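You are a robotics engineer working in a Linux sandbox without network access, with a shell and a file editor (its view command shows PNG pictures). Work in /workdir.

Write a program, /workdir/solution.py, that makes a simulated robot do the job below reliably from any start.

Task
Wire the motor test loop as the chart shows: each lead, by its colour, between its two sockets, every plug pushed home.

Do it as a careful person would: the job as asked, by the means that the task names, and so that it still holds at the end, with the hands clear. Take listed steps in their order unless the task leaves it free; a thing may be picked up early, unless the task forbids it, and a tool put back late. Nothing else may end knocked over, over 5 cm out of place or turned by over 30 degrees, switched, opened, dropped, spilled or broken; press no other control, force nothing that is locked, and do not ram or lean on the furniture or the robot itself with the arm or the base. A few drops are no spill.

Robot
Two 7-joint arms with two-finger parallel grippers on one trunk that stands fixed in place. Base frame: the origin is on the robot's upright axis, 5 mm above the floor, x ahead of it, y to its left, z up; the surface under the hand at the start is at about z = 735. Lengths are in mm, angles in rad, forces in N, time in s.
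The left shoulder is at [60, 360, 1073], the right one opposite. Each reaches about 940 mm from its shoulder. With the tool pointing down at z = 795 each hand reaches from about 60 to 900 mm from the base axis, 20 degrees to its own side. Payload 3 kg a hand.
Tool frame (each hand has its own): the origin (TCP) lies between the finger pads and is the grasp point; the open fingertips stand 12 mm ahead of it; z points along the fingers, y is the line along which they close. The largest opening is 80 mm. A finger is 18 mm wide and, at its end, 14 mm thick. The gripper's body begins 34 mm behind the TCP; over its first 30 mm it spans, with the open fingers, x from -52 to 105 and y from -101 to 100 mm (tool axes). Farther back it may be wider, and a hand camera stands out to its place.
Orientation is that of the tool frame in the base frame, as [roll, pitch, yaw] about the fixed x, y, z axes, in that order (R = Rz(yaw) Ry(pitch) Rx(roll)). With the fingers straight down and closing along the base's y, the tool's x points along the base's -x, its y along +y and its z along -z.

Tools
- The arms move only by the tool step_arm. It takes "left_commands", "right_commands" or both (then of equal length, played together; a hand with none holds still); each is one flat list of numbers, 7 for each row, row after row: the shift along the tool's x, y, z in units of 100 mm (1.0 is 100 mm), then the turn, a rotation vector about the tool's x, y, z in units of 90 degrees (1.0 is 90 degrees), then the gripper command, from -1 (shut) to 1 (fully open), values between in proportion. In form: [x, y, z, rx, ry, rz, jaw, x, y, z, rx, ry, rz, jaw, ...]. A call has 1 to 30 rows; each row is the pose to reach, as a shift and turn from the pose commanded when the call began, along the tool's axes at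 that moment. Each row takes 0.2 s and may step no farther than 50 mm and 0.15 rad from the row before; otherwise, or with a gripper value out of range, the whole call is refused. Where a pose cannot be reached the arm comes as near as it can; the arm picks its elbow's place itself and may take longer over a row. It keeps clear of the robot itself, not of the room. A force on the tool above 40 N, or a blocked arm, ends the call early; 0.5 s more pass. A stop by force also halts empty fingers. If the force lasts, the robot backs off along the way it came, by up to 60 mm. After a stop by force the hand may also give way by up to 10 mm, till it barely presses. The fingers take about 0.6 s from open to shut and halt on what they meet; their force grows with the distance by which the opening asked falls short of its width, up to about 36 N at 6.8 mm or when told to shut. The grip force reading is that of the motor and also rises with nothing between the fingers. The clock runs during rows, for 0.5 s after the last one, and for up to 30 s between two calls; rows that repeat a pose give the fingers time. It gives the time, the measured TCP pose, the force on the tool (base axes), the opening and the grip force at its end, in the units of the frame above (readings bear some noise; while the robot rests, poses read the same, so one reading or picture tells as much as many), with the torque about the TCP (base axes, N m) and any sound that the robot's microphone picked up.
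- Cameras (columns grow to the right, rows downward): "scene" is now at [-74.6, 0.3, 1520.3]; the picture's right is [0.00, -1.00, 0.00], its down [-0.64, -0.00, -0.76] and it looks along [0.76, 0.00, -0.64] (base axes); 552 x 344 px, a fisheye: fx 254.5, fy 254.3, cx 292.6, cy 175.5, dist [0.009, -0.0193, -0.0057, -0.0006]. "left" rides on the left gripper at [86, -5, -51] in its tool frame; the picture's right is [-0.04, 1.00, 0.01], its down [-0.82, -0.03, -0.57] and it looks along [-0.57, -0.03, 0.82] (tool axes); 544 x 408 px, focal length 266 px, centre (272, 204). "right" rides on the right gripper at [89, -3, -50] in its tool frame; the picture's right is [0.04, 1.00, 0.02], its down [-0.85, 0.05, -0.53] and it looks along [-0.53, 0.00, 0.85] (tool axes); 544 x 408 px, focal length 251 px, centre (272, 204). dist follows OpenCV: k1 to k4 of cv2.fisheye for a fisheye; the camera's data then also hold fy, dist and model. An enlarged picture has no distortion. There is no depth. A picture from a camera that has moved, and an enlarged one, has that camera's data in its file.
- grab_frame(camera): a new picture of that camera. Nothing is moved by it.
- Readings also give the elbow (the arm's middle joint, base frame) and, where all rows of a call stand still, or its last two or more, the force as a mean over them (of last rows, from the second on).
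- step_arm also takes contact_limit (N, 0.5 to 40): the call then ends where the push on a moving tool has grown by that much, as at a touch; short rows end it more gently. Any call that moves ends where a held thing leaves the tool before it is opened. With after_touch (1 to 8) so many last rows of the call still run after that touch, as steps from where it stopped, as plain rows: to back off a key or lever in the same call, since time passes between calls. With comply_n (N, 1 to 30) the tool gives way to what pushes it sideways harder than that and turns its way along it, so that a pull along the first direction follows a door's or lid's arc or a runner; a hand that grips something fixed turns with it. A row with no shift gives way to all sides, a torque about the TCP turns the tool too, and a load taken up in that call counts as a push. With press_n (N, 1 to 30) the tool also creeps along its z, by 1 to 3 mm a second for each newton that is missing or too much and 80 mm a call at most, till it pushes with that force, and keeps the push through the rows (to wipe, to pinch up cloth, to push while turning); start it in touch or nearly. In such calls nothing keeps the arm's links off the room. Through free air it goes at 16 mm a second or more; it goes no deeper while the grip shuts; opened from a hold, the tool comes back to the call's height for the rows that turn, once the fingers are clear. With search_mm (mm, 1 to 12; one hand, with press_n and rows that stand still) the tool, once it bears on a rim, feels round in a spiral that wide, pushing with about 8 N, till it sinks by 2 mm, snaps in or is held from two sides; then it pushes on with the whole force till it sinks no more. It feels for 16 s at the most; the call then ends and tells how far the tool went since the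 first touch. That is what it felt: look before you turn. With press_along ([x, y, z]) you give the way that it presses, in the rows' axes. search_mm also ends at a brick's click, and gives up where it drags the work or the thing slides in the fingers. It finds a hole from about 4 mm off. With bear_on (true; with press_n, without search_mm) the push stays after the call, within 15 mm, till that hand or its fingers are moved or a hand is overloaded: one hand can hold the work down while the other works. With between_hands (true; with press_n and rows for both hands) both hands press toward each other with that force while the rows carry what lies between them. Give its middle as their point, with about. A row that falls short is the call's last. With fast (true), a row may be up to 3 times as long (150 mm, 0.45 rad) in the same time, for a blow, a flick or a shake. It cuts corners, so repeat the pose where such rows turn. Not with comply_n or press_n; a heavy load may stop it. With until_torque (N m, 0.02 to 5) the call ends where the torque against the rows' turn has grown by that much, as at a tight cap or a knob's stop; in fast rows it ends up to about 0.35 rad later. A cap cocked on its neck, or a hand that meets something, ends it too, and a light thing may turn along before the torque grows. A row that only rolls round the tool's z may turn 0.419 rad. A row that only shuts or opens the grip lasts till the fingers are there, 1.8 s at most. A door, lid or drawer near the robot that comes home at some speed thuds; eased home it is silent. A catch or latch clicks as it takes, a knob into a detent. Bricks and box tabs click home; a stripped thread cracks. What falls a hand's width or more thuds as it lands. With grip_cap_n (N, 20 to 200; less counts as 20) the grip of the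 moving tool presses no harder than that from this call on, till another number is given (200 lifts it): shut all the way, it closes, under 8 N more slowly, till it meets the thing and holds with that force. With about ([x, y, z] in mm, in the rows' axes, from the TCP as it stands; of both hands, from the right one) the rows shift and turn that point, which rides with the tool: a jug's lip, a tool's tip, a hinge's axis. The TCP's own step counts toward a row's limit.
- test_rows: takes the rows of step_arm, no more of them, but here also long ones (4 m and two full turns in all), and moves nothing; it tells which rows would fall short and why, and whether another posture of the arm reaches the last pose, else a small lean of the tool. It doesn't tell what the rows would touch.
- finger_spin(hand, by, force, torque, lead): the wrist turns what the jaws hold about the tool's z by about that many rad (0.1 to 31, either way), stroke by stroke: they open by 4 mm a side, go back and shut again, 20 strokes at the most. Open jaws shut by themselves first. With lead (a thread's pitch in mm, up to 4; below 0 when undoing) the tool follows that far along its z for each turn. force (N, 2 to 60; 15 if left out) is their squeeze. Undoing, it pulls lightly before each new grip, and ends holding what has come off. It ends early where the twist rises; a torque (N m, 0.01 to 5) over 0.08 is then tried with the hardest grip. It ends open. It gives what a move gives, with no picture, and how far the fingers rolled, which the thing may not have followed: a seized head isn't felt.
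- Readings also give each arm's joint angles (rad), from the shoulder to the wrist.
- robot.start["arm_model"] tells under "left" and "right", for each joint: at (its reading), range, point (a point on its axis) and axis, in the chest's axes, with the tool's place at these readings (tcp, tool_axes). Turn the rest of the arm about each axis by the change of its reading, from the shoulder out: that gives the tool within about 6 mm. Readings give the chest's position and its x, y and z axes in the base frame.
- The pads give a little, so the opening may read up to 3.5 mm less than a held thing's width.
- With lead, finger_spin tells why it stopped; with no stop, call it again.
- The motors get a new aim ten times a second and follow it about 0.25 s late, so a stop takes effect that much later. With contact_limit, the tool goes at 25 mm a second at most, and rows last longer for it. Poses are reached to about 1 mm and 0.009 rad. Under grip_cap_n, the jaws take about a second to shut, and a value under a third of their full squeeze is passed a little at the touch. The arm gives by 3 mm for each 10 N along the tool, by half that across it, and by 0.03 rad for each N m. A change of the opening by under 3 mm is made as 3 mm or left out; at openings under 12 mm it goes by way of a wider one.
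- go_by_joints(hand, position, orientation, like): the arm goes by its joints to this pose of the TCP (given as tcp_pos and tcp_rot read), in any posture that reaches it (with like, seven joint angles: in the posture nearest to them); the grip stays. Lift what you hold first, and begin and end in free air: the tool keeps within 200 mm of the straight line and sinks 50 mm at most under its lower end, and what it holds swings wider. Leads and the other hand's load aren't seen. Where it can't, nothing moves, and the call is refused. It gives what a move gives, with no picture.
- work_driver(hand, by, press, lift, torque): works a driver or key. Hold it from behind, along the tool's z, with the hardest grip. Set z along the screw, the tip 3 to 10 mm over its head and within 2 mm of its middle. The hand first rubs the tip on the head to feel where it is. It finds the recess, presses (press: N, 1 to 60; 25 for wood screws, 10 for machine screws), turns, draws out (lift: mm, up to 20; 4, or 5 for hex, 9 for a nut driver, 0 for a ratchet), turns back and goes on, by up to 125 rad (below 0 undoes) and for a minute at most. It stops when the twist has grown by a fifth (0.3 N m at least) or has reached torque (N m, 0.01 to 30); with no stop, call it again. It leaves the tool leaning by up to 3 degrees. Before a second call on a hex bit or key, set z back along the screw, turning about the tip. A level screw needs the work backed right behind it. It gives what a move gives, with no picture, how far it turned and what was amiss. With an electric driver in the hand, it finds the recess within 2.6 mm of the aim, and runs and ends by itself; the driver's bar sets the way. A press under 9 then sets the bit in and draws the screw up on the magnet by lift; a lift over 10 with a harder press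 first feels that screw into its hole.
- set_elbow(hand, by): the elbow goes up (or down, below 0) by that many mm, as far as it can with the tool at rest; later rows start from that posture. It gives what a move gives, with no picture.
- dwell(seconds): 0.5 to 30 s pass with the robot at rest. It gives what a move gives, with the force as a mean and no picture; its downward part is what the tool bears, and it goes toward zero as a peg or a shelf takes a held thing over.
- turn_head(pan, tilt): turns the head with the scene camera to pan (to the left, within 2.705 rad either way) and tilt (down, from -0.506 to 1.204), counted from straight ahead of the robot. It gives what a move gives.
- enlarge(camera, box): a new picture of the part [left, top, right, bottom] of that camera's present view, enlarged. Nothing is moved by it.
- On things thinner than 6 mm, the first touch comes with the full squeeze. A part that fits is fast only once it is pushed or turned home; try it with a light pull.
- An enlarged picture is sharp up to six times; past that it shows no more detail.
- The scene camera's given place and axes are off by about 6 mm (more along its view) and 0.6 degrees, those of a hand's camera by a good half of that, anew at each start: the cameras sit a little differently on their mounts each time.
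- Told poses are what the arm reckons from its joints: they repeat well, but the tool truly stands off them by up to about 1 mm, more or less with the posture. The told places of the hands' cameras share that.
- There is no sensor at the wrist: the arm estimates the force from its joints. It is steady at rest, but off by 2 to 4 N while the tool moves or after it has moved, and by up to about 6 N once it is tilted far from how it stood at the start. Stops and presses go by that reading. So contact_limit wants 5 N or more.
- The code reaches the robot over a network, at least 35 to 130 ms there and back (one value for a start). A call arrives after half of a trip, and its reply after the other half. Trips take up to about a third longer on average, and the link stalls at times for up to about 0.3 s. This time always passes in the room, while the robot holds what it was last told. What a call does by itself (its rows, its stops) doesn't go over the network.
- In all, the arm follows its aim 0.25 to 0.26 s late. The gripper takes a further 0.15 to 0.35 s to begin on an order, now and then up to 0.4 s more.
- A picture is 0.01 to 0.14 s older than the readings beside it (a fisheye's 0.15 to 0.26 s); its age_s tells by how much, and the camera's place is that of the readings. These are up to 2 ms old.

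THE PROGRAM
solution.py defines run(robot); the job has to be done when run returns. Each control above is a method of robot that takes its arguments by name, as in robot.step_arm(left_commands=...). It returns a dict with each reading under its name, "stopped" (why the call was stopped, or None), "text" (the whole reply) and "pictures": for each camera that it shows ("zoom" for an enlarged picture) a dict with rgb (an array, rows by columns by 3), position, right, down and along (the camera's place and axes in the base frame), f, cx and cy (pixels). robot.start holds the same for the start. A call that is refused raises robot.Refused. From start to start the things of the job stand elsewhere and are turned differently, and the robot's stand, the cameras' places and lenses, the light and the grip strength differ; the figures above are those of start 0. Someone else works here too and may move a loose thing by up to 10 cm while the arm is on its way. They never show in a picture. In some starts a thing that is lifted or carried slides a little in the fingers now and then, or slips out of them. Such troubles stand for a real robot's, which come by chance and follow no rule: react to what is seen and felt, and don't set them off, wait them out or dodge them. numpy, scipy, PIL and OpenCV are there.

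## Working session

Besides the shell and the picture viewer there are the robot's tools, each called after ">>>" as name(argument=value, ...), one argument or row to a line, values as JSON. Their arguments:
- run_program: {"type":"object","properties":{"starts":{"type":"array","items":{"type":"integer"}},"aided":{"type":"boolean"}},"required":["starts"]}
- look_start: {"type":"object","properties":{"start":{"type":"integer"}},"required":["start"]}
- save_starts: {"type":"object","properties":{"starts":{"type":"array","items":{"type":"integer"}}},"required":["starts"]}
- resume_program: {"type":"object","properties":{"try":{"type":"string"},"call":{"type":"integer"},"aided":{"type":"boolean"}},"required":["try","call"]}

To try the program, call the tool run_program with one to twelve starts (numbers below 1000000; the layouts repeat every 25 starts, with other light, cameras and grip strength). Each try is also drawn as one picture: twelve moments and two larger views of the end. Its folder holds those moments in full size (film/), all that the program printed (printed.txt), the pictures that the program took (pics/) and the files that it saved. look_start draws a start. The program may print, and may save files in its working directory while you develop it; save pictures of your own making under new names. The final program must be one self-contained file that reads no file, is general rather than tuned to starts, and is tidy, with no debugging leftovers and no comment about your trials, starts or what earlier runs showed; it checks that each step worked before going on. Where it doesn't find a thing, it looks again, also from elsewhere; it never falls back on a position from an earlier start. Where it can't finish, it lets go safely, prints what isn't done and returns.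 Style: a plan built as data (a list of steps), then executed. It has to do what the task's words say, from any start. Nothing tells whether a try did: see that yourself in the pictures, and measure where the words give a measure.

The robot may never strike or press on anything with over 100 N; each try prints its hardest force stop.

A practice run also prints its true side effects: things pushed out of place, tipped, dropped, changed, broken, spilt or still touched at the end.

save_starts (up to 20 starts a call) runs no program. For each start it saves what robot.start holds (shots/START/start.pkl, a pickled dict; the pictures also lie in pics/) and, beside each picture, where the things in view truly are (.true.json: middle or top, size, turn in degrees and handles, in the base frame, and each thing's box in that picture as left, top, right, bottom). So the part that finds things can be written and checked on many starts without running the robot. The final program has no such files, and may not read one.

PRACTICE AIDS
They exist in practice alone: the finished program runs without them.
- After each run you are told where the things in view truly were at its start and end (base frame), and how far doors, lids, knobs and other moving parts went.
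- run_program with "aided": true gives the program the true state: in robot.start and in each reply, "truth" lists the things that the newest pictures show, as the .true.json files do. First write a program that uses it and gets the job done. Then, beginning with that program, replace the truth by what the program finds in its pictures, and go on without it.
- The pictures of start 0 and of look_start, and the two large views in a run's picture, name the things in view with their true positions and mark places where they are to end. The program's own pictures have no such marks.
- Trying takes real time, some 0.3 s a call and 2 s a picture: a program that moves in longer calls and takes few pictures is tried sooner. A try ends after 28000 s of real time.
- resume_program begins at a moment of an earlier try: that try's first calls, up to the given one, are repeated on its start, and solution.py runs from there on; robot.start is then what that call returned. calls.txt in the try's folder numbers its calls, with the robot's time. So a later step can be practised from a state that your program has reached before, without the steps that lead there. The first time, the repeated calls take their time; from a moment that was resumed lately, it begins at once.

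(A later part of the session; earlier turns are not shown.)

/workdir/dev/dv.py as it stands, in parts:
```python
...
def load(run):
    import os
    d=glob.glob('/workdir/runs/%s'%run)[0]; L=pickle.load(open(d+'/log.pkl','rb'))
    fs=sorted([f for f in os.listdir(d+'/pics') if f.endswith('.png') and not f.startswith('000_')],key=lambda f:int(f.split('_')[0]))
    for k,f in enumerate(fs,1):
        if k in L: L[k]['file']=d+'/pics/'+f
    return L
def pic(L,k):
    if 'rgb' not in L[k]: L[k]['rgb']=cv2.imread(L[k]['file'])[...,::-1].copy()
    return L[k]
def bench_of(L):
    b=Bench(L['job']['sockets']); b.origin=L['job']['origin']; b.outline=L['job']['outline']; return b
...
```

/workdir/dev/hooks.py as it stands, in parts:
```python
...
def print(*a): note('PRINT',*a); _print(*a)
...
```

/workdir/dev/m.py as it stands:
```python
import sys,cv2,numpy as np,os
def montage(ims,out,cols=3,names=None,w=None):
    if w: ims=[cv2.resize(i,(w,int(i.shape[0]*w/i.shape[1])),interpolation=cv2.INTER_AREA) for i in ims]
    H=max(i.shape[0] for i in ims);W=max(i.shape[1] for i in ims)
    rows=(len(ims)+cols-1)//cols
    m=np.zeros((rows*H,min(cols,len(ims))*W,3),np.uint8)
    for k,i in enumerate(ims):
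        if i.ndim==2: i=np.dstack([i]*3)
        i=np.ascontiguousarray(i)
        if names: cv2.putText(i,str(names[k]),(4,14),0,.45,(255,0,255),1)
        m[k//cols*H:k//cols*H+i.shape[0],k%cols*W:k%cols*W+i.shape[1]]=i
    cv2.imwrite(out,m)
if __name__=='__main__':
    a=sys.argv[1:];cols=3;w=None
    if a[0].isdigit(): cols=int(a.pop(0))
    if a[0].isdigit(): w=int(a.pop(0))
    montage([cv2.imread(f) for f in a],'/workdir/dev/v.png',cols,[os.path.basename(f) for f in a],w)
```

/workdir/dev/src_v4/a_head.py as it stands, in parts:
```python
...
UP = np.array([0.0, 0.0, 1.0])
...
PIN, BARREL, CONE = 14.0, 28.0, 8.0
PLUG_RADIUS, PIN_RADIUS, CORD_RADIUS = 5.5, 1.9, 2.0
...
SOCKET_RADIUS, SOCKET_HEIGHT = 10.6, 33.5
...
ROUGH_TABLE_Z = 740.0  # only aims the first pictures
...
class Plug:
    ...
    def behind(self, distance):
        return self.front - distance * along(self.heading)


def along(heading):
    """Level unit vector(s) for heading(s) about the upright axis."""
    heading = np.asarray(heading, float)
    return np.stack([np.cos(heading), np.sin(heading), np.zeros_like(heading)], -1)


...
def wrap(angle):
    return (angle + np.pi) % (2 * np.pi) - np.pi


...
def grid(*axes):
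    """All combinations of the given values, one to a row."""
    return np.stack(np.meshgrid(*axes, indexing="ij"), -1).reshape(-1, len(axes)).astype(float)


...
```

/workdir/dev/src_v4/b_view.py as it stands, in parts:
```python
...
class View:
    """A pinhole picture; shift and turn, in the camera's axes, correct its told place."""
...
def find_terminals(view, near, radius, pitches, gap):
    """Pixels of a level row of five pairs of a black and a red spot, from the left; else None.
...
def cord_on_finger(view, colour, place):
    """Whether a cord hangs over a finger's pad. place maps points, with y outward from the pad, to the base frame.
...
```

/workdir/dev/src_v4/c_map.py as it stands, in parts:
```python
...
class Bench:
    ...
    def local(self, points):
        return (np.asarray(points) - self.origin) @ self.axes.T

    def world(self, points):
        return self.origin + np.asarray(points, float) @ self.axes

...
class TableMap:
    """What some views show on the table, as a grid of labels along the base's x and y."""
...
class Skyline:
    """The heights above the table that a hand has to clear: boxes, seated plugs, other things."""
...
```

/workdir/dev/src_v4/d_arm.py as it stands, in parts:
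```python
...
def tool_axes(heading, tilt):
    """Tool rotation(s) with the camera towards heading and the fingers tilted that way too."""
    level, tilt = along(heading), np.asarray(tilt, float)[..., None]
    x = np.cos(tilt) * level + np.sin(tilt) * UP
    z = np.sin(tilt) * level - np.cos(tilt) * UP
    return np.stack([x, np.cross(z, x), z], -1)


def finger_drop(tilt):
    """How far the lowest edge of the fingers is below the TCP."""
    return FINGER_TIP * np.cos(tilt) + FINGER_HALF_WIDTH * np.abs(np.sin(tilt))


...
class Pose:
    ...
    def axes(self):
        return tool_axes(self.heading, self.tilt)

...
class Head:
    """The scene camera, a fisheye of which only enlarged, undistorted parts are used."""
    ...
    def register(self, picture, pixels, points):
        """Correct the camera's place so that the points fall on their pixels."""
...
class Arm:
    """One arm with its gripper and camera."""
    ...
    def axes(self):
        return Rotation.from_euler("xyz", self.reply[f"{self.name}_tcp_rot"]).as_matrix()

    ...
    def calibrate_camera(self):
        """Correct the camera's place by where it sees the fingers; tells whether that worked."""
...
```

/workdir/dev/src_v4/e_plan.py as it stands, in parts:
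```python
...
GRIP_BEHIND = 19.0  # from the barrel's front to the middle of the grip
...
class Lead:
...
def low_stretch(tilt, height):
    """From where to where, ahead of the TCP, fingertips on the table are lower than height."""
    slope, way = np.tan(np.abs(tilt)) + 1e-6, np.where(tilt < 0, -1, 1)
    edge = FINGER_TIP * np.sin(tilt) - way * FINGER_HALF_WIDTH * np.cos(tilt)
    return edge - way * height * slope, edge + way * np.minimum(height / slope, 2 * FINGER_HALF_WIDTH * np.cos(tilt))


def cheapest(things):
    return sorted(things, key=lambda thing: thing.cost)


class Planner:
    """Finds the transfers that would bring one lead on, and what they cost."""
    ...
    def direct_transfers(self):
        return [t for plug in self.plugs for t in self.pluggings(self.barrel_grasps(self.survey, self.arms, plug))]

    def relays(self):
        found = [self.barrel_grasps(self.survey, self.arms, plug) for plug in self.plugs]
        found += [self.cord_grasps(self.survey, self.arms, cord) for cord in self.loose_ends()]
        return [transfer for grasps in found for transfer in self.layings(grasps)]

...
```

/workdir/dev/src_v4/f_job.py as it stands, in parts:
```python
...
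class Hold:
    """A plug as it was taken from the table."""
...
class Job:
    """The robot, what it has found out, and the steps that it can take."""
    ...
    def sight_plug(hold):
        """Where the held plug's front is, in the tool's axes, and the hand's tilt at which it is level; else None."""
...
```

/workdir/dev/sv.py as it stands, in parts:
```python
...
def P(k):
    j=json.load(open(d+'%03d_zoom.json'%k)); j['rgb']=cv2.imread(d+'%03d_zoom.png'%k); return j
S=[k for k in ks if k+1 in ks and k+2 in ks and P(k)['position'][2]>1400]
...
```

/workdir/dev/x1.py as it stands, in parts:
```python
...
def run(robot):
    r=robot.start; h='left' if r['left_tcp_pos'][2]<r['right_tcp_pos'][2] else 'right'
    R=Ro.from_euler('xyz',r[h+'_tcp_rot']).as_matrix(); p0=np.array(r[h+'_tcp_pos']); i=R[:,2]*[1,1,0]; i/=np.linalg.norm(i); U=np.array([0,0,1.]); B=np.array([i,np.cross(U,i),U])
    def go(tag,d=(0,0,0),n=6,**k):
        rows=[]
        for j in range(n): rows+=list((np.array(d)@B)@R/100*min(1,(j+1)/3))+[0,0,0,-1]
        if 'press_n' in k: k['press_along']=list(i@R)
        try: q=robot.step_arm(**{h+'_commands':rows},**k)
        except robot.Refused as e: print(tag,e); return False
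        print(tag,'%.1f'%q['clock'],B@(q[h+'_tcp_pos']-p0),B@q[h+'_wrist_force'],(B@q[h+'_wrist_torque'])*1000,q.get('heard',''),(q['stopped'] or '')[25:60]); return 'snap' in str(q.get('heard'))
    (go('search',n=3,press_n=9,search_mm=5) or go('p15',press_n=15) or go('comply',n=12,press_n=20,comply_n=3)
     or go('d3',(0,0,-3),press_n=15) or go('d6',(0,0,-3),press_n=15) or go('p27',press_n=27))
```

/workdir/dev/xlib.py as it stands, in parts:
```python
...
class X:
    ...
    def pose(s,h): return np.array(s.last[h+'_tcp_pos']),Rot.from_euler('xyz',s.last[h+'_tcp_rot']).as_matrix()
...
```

View /workdir/dev/v.png

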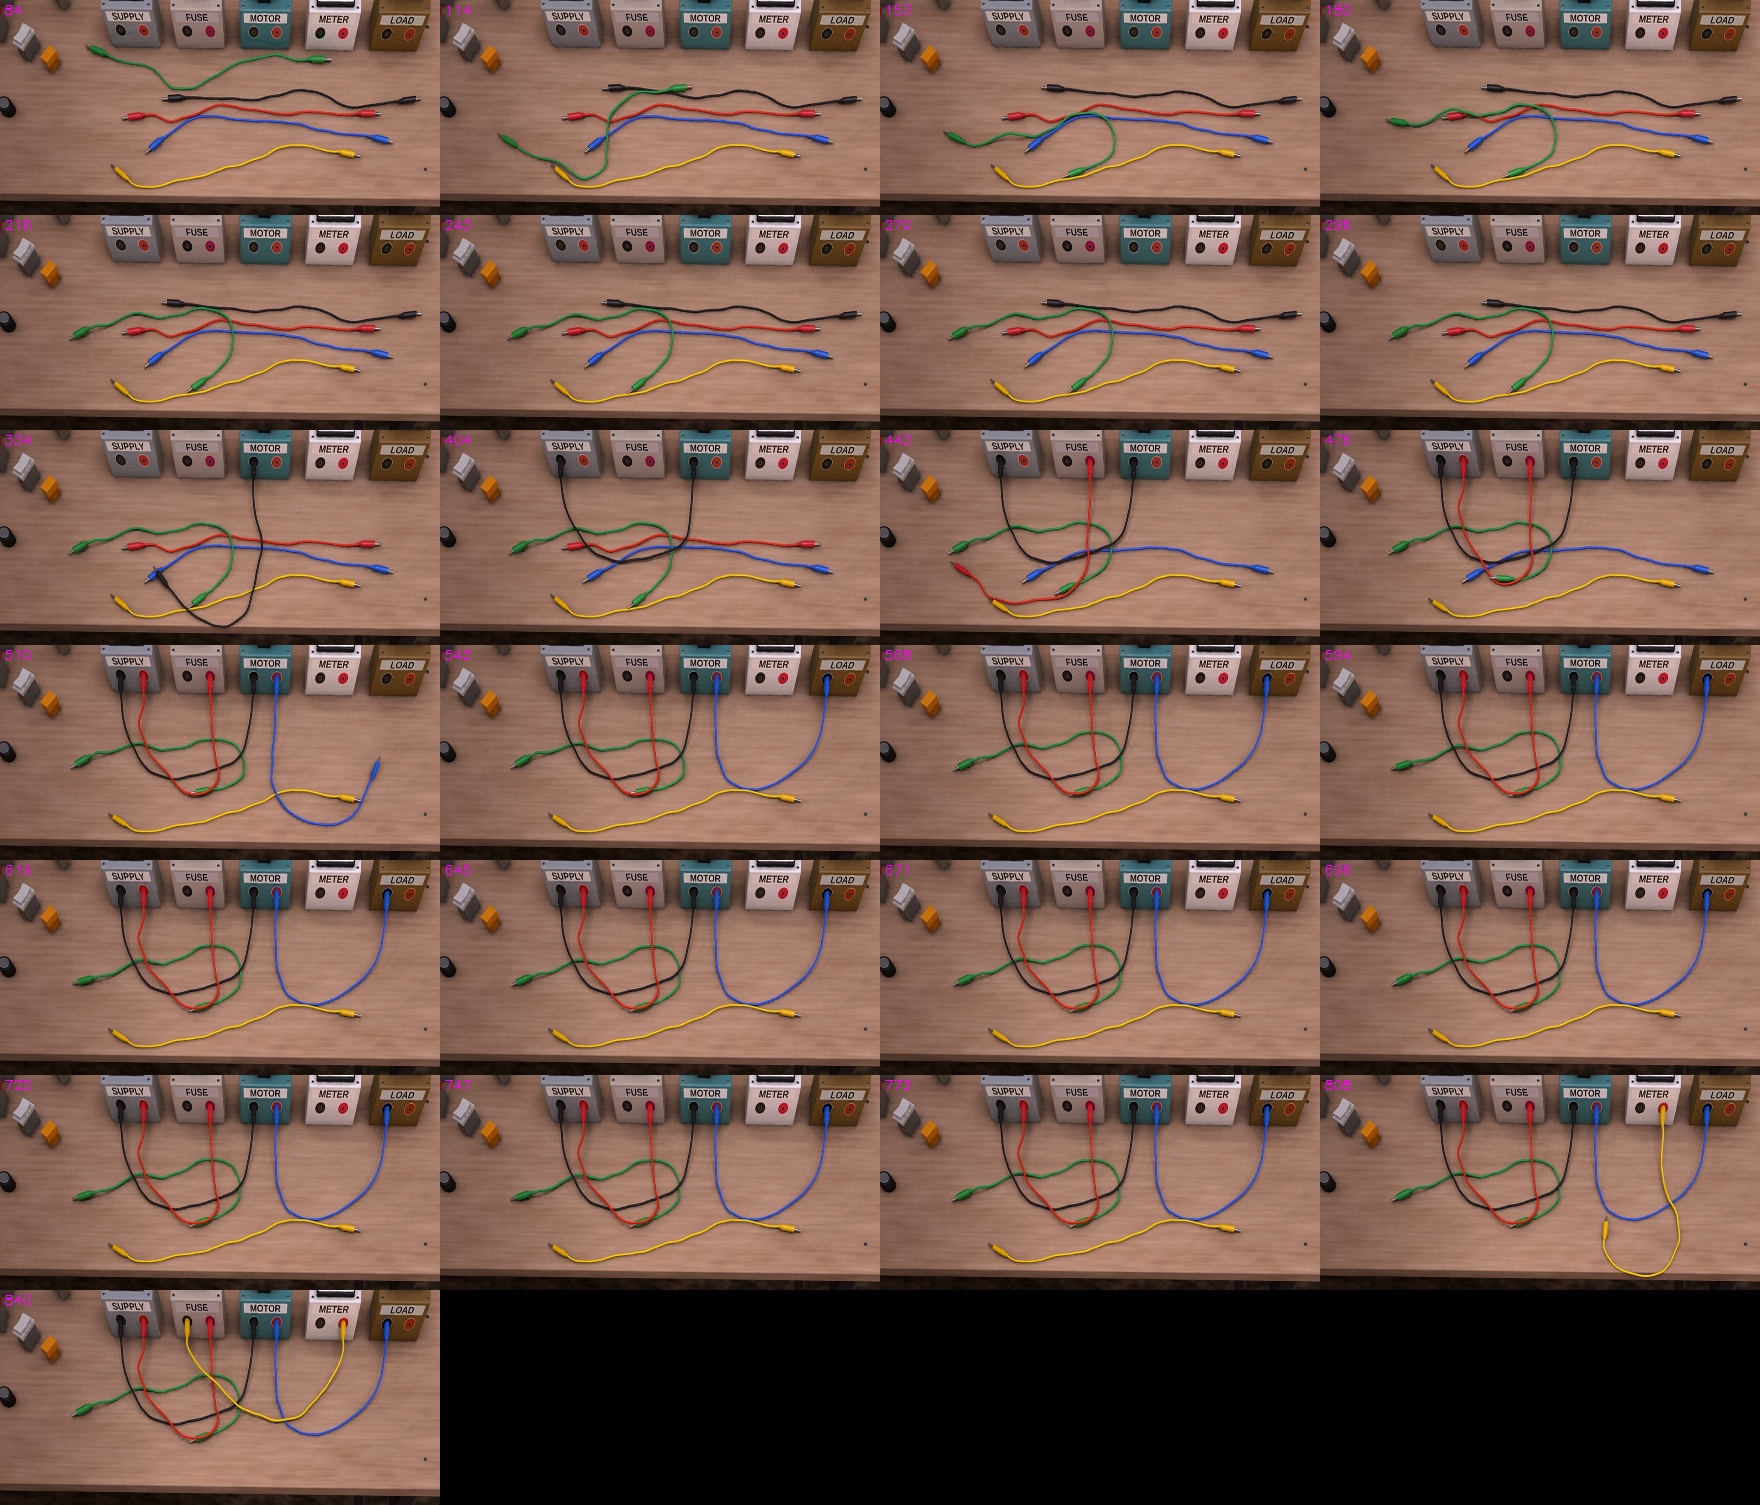

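```bash
cd /workdir && ls runs/050_start108/pics | grep png | sed 's/_zoom.png//' | awk '($1+0>110 && $1+0<245)||($1+0>330&&$1+0<406)||($1+0>835&&$1+0<926)' | tr '\n' ' '; cat > dev/t30.py <<'E'
exec(open('/workdir/dev/dv.py').read())
import json,types
d='/workdir/runs/050_start108/pics/'
def P(k):
    j=json.load(open(d+'%03d_zoom.json'%k)); j['rgb']=cv2.imread(d+'%03d_zoom.png'%k)[...,::-1].copy(); return j
L=load('038_start58'); b=bench_of(L)
near=800*along(0.04)+(ROUGH_TABLE_Z+SOCKET_HEIGHT)*UP
h=Head(None); h.register(P(12),find_terminals(View(P(12)),near,SOCKET_RADIUS,(112,152),0.365),b.sockets)
R=types.SimpleNamespace(start=pickle.load(open('/workdir/shots/8/start.pkl','rb')))
arms=[Arm(R,'left'),Arm(R,'right')]
for k,seated in ((114,[]),(180,[]),(243,[]),(645,[0,4,1,3,5,8]),(840,[0,4,1,3,5,8,2,7]),(865,[0,4,1,3,5,8,2,7])):
    V=[View(P(i),h.shift,h.turn) for i in(k,k+1,k+2)]
    plug=grid([-BARREL-CONE,0],[-7,7],[-7,7])@b.axes
    m=TableMap(b,V,b.world(grid([-420,75],[-460,580],[0])),1.0,3.5,[b.sockets[s]+plug for s in seated])
    p=Planner(m,Skyline(b,m,seated),arms,Lead('green',[6,9]))
    print(k,[(b.local(q.behind(19))[:2].round(),round(np.degrees(wrap(q.heading-b.heading)))) for q in p.plugs])
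    for t in cheapest(p.direct_transfers())[:3]+cheapest(p.relays())[:2]:
        print('   ',t.grasp.arm.name,t.socket,b.local(t.grasp.point)[:2].round(),'tilt',round(np.degrees(t.grasp.pose.tilt)),'head',round(np.degrees(t.grasp.pose.heading)),'op',t.grasp.opening,'%.1f %.1f'%(t.grasp.cost,t.cost),[b.local(w.position).round().astype(int).tolist() for w in t.way[2:4]])
E
python3 dev/t30.py
```

```text
114 115 116 119 128 136 137 148_left.png 153 154 155 158 176_left.png 180 181 182 185 194 200 201 212_left.png 216 217 218 222 239_left.png 243 244 334 335 336 339 347 352 355 356 373 390 400 404 405 836 840 841 842 845 861_left.png 865 866 867 870 879 883 889 890 907 921 925 114 [(array([-85.,  57.]), -80), (array([-199.,  389.]), 56)]
    left 6 [-199.  389.] tilt 44 head 55 op 22.0 0.6 3.5 [[-103, 280, 545], [-133, 100, 545]]
    left None [-199.  389.] tilt 30 head 55 op 22.0 0.0 3.8 [[-190, 372, 37], [-190, 372, 15]]
    left None [-217.  358.] tilt 0 head 62 op 15.0 0.0 3.8 [[-192, 347, 70], [-196, 341, 12]]
180 [(array([-253.,  131.]), 111), (array([-158.,  369.]), 79)]
    left 6 [-158.  369.] tilt 44 head 78 op 22.0 0.6 3.5 [[-103, 280, 545], [-133, 100, 545]]
    left None [-158.  369.] tilt 30 head 78 op 22.0 0.0 3.8 [[-166, 372, 37], [-166, 372, 15]]
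    left None [-158.  330.] tilt 0 head 105 op 15.0 0.0 3.8 [[-161, 341, 73], [-159, 334, 12]]
243 [(array([-146.,  370.]), 118), (array([-246.,  126.]), 129)]
    left 6 [-146.  370.] tilt 44 head 117 op 22.0 0.6 3.5 [[-103, 280, 545], [-133, 100, 545]]
    left None [-146.  370.] tilt 30 head 117 op 22.0 0.0 3.8 [[-154, 360, 37], [-154, 360, 15]]
    left None [-132.  328.] tilt 0 head 96 op 15.0 0.1 3.9 [[-148, 336, 80], [-146, 327, 12]]
645 [(array([-151.,  362.]), 115)]
    left 6 [-151.  362.] tilt 44 head 114 op 22.0 0.6 3.2 [[-103, 280, 545], [-113, 20, 545]]
    left None [-151.  362.] tilt 30 head 114 op 22.0 0.0 3.8 [[-154, 360, 37], [-154, 360, 15]]
    left None [-135.  321.] tilt 0 head 96 op 15.0 0.1 3.9 [[-148, 324, 80], [-146, 315, 12]]
840 [(array([-150.,  361.]), 118)]
    left 6 [-150.  361.] tilt 44 head 118 op 22.0 0.6 2.7 [[-103, 280, 545], [-153, -190, 545]]
    left None [-150.  361.] tilt 30 head 118 op 22.0 0.0 3.8 [[-178, 312, 37], [-178, 312, 15]]
    left None [-132.  321.] tilt 0 head 95 op 15.0 0.1 4.0 [[-219, 280, 81], [-215, 272, 12]]
865 [(array([-220.,  314.]), 140)]
    left 6 [-220.  314.] tilt 44 head 139 op 22.0 0.6 2.7 [[-103, 280, 545], [-153, -190, 545]]
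    left None [-220.  314.] tilt 30 head 139 op 22.0 0.0 3.8 [[-166, 312, 37], [-166, 312, 15]]
    left None [-191.  288.] tilt 0 head 119 op 15.0 0.1 4.0 [[-136, 316, 75], [-135, 308, 12]]
```

```bash
cd /workdir/runs/050_start108/pics && python3 ../../../dev/m.py 4 400 128_zoom.png 137_zoom.png 194_zoom.png 201_zoom.png 879_zoom.png 883_zoom.png 890_zoom.png 907_zoom.png 347_zoom.png 352_zoom.png 356_zoom.png 390_zoom.png; cd /workdir; for r in runs/03[6-9]* runs/04[0-4]*; do grep -h -A6 "do p.*tilt 44.*socket" $r/trace.txt | grep -E "insert|sight|sit well" | sed 's/  */ /g' | cut -c1-90 | sed "s/^/${r:5} /"; done | head -40
```

```text
036_start53 222 381 sight p64 tilt 44 -2.4 pitch -4/[0]
036_start55 205 378 insert p57 True nose 0.1 pitch -1/[0] rest-1 |-9.7,-0.5,0.6 c-5.6,-0.5,0.8
039_start61 187 291 insert p70 True nose -1.2 pitch 0/[0] rest-0 |-6.2,0.1,0.1
039_start62 184 320 insert p56 True nose 0.7 pitch 0/[0] rest-0 |-6.1,0.3,0.1
039_start64 396 583 sight p120 tilt 44 0.3 pitch -5/[-9]
039_start64 400 586 sight p121 tilt 32 -1.2 pitch -8/[-8]
039_start64 412 634 insert p123 True nose -0.8 pitch 4/[4] rest0 |-13.2,0.3,0.0 c-6.2,0.3,0.4
040_start67 387 718 insert p100 True nose 0.0 pitch -3/[0] rest-4 |-5.7,-0.3,0.5
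040_start68 195 276 sight p59 tilt 44 -3.0 pitch -5/[0]
040_start68 206 318 insert p61 True nose -2.8 pitch 0/[0] rest-0 |-12.0,0.3,0.4 c-6.4,0.4,0.2
040_start70 276 474 insert p78 True nose 0.7 pitch -3/[0] rest-3 |-6.2,-0.3,0.7
040_start72 177 281 sight p56 tilt 44 None pitch None/[-1]
040_start72 183 316 sight p58 tilt 44 None pitch None/[-1]
040_start72 183 316 PRINT black lead: the plug does not sit well in the fingers; trying again
040_start74 154 223 insert p59 True nose -2.2 pitch 0/[0] rest-0 |-5.9,0.1,0.6
043_start77 246 367 sight p67 tilt 44 0.7 pitch 4/[0]
043_start77 257 411 insert p69 True nose -0.1 pitch 0/[0] rest-0 |-13.5,0.3,0.4 c-6.6,0.1,0.9
043_start77 684 1083 insert p157 True nose -2.4 pitch 1/[0] rest0 |-10.3,0.2,0.5 c-7.7,0.4,0.4
043_start78  95 155 insert p35 True nose -3.2 pitch 0/[0] rest-0 |-6.0,0.2,0.3
043_start78 467 755 insert p105 True nose -0.4 pitch -2/[-2] rest-2 |-9.9,-0.2,0.0 c-5.6,-0.3,0.4
043_start78 606 1017 insert p134 True nose -1.5 pitch 2/[1] rest0 |-13.5,0.1,0.5 c-5.7,0.7,0.9
043_start81 301 499 insert p74 True nose -0.0 pitch -4/[-3] rest-4 |-8.7,0.4,1.3 c-6.4,-0.2,1.4
044_start79 403 637 sight p136 tilt 44 0.2 pitch -6/[0]
044_start79 418 689 insert p139 True nose 0.1 pitch 11/[13] rest0 |-6.8,0.3,-0.0
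044_start80 310 529 insert p77 True nose 0.9 pitch 0/[0] rest-0 |-9.3,-0.9,-0.1 c-6.2,-0.7,-0.3
044_start82 189 294 insert p54 True nose -0.8 pitch -1/[0] rest-1 |-5.6,0.6,-0.3
044_start83 118 203 insert p40 True nose 0.1 pitch -1/[0] rest-1 |-6.2,0.1,0.1
044_start83 195 363 insert p56 True nose -2.3 pitch -3/[0] rest-2 |-9.2,0.5,0.2 c-6.6,0.2,0.3
044_start84 244 389 insert p66 True nose -3.6 pitch 3/[5] rest0 |-10.0,0.0,0.2 c-6.9,-0.1,-0.4grep: runs/037_start53/trace.txt: No such file or directory
```

View /workdir/dev/v.png

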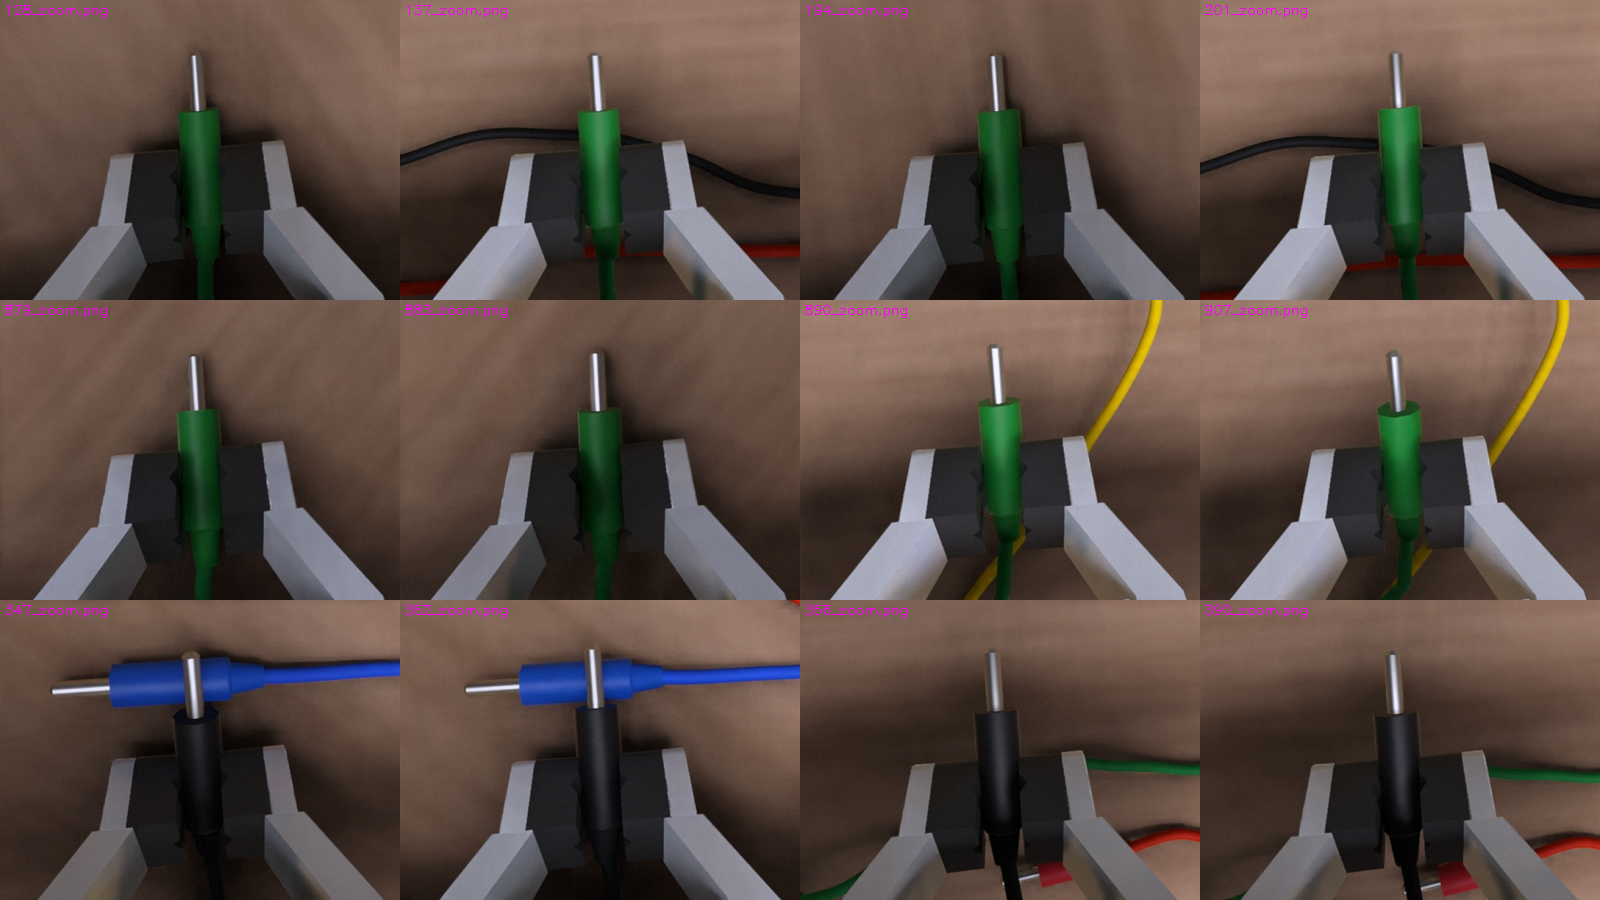

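>>> save_starts(
  starts=[108],
)

```text
shots/108: start.pkl, pics/000_scene.true.json, pics/000_right.true.json, pics/000_left.true.json
```

```bash
cd /workdir && cat > dev/t31.py <<'E'
exec(open('/workdir/dev/dv.py').read())
import json,types
d='/workdir/runs/050_start108/pics/'
def P(k):
    j=json.load(open(d+'%03d_zoom.json'%k)); j['rgb']=cv2.imread(d+'%03d_zoom.png'%k)[...,::-1].copy(); return j
R=types.SimpleNamespace(start=pickle.load(open('/workdir/shots/108/start.pkl','rb')))
a=Arm(R,'left'); print(a.camera_place,a.camera_axes[:,2]*100)
def put(k,op):
    v=View(P(k)); ax=v.axes@a.camera_axes.T
    a.reply={'left_tcp_pos':v.origin-ax@a.camera_place,'left_tcp_rot':Rotation.from_matrix(ax).as_euler('xyz'),'left_opening':op}
    a.look=lambda *x:View(P(k),a.camera_shift)
print({k:v for k,v in P(15).items() if k!='rgb'})
for k in(15,19): put(k,40); a.calibrate_camera(); print(a.camera_shift,np.degrees(a.tilt))
for k in(128,137,194,201,879,883,890,907):
    put(k,9); t=np.radians(44); ax=tool_axes(0,t)
    f=(np.array([GRIP_BEHIND+np.mean(low_stretch(np.array(t),PLUG_RADIUS)),0,PLUG_RADIUS-finger_drop(t)]))@ax
    r=Job.sight_plug(Hold(a,'green',f,t)); c=a.camera_place+a.camera_axes@a.camera_shift
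    print(k,'tilt %.1f'%np.degrees(a.tilt),f,r and (r[0],np.degrees(r[1]).round(1),'edge-on',np.degrees(np.arctan2(c[0]-r[0][0],r[0][2]-c[2])).round(1)))
E
python3 dev/t31.py
```

```text
[ 89.5   4.8 -53.5] [-61.8   5.7  78.4]
{'position': [704.3, 286.3, 913.7], 'right': [-0.0903, -0.9946, 0.0505], 'down': [-0.9954, 0.0887, -0.0351], 'along': [0.0304, -0.0535, -0.9981], 'f': 489.0, 'cx': 313.2, 'cy': 42.2, 'age_s': 0.048}
[ 1.3 -2.8  5.4] 40.04735150665816
[ 1.3 -2.8  5.5] 39.96108590642987
128 tilt 44.1 [ 8.6  0.  21.4] (array([ 8. ,  1. , 21.4]), np.float64(45.0), 'edge-on', np.float64(49.3))
137 tilt 43.9 [ 8.6  0.  21.4] (array([ 7.6,  0.2, 21.5]), np.float64(49.4), 'edge-on', np.float64(49.4))
194 tilt 44.1 [ 8.6  0.  21.4] (array([ 7.9,  1. , 21.9]), np.float64(47.1), 'edge-on', np.float64(49.1))
201 tilt 43.9 [ 8.6  0.  21.4] (array([ 8.3,  0.2, 22.5]), np.float64(48.8), 'edge-on', np.float64(48.8))
879 tilt 44.2 [ 8.6  0.  21.4] (array([ 7.8,  1. , 21.8]), np.float64(49.2), 'edge-on', np.float64(49.2))
883 tilt 32.0 [ 8.6  0.  21.4] (array([ 8.5,  0.3, 20.5]), np.float64(42.4), 'edge-on', np.float64(49.5))
890 tilt 44.1 [ 8.6  0.  21.4] (array([10.7,  0.4, 20.2]), np.float64(36.1), 'edge-on', np.float64(48.8))
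907 tilt 44.6 [ 8.6  0.  21.4] (array([12.1,  0.4, 16.9]), np.float64(26.9), 'edge-on', np.float64(49.7))
```

```bash
cd /workdir && cat > dev/t32.py <<'E'
exec(open('/workdir/dev/dv.py').read())
import os
ims=[];names=[];n=0
for d in sorted(glob.glob('/workdir/runs/0[34]*')):
    r=os.path.basename(d)
    if not os.path.exists(d+'/log.pkl'): continue
    L=load(r)
    for k,p in L.items():
        if isinstance(k,int) and p['file'].endswith(('left.png','right.png')) and 'pose' in p and p['file'][0]=='/':
            v=View(pic(L,k),p['shift']); pos,ax=p['pose']; pad=[0,p['opening']/2,0]; n+=1
            f=[[s for s in(-1,1) if cord_on_finger(v,c,lambda q:pos+((q+pad)*[1,s,1])@ax.T)] for c in('red','black')]
            if f[0] or f[1]: ims.append(v.rgb[...,::-1].astype(np.uint8)[140:]); names.append('%s %d z%d %s'%(r[1:],k,pos[2]-L['job']['origin'][2],f))
print(n,len(ims)); montage(ims,'/workdir/dev/v.png',4,names,400)
E
python3 dev/t32.py
```

```text
405 94
```

View /workdir/dev/v.png

```text
read_image /workdir/dev/v.png failed: ret.returncode=1, ret.stderr=b'convert: the picture is 1600x4728 pixels; each side may be at most 4096\n'
```

```bash
cd /workdir && sed -i "s#runs/0\[34\]\*')):#runs/03[6-9]*')+glob.glob('/workdir/runs/04[0-4]*')):#; s/,4,names,400)/,5,names,340)/" dev/t32.py && python3 dev/t32.py
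```

```text
247 49
```

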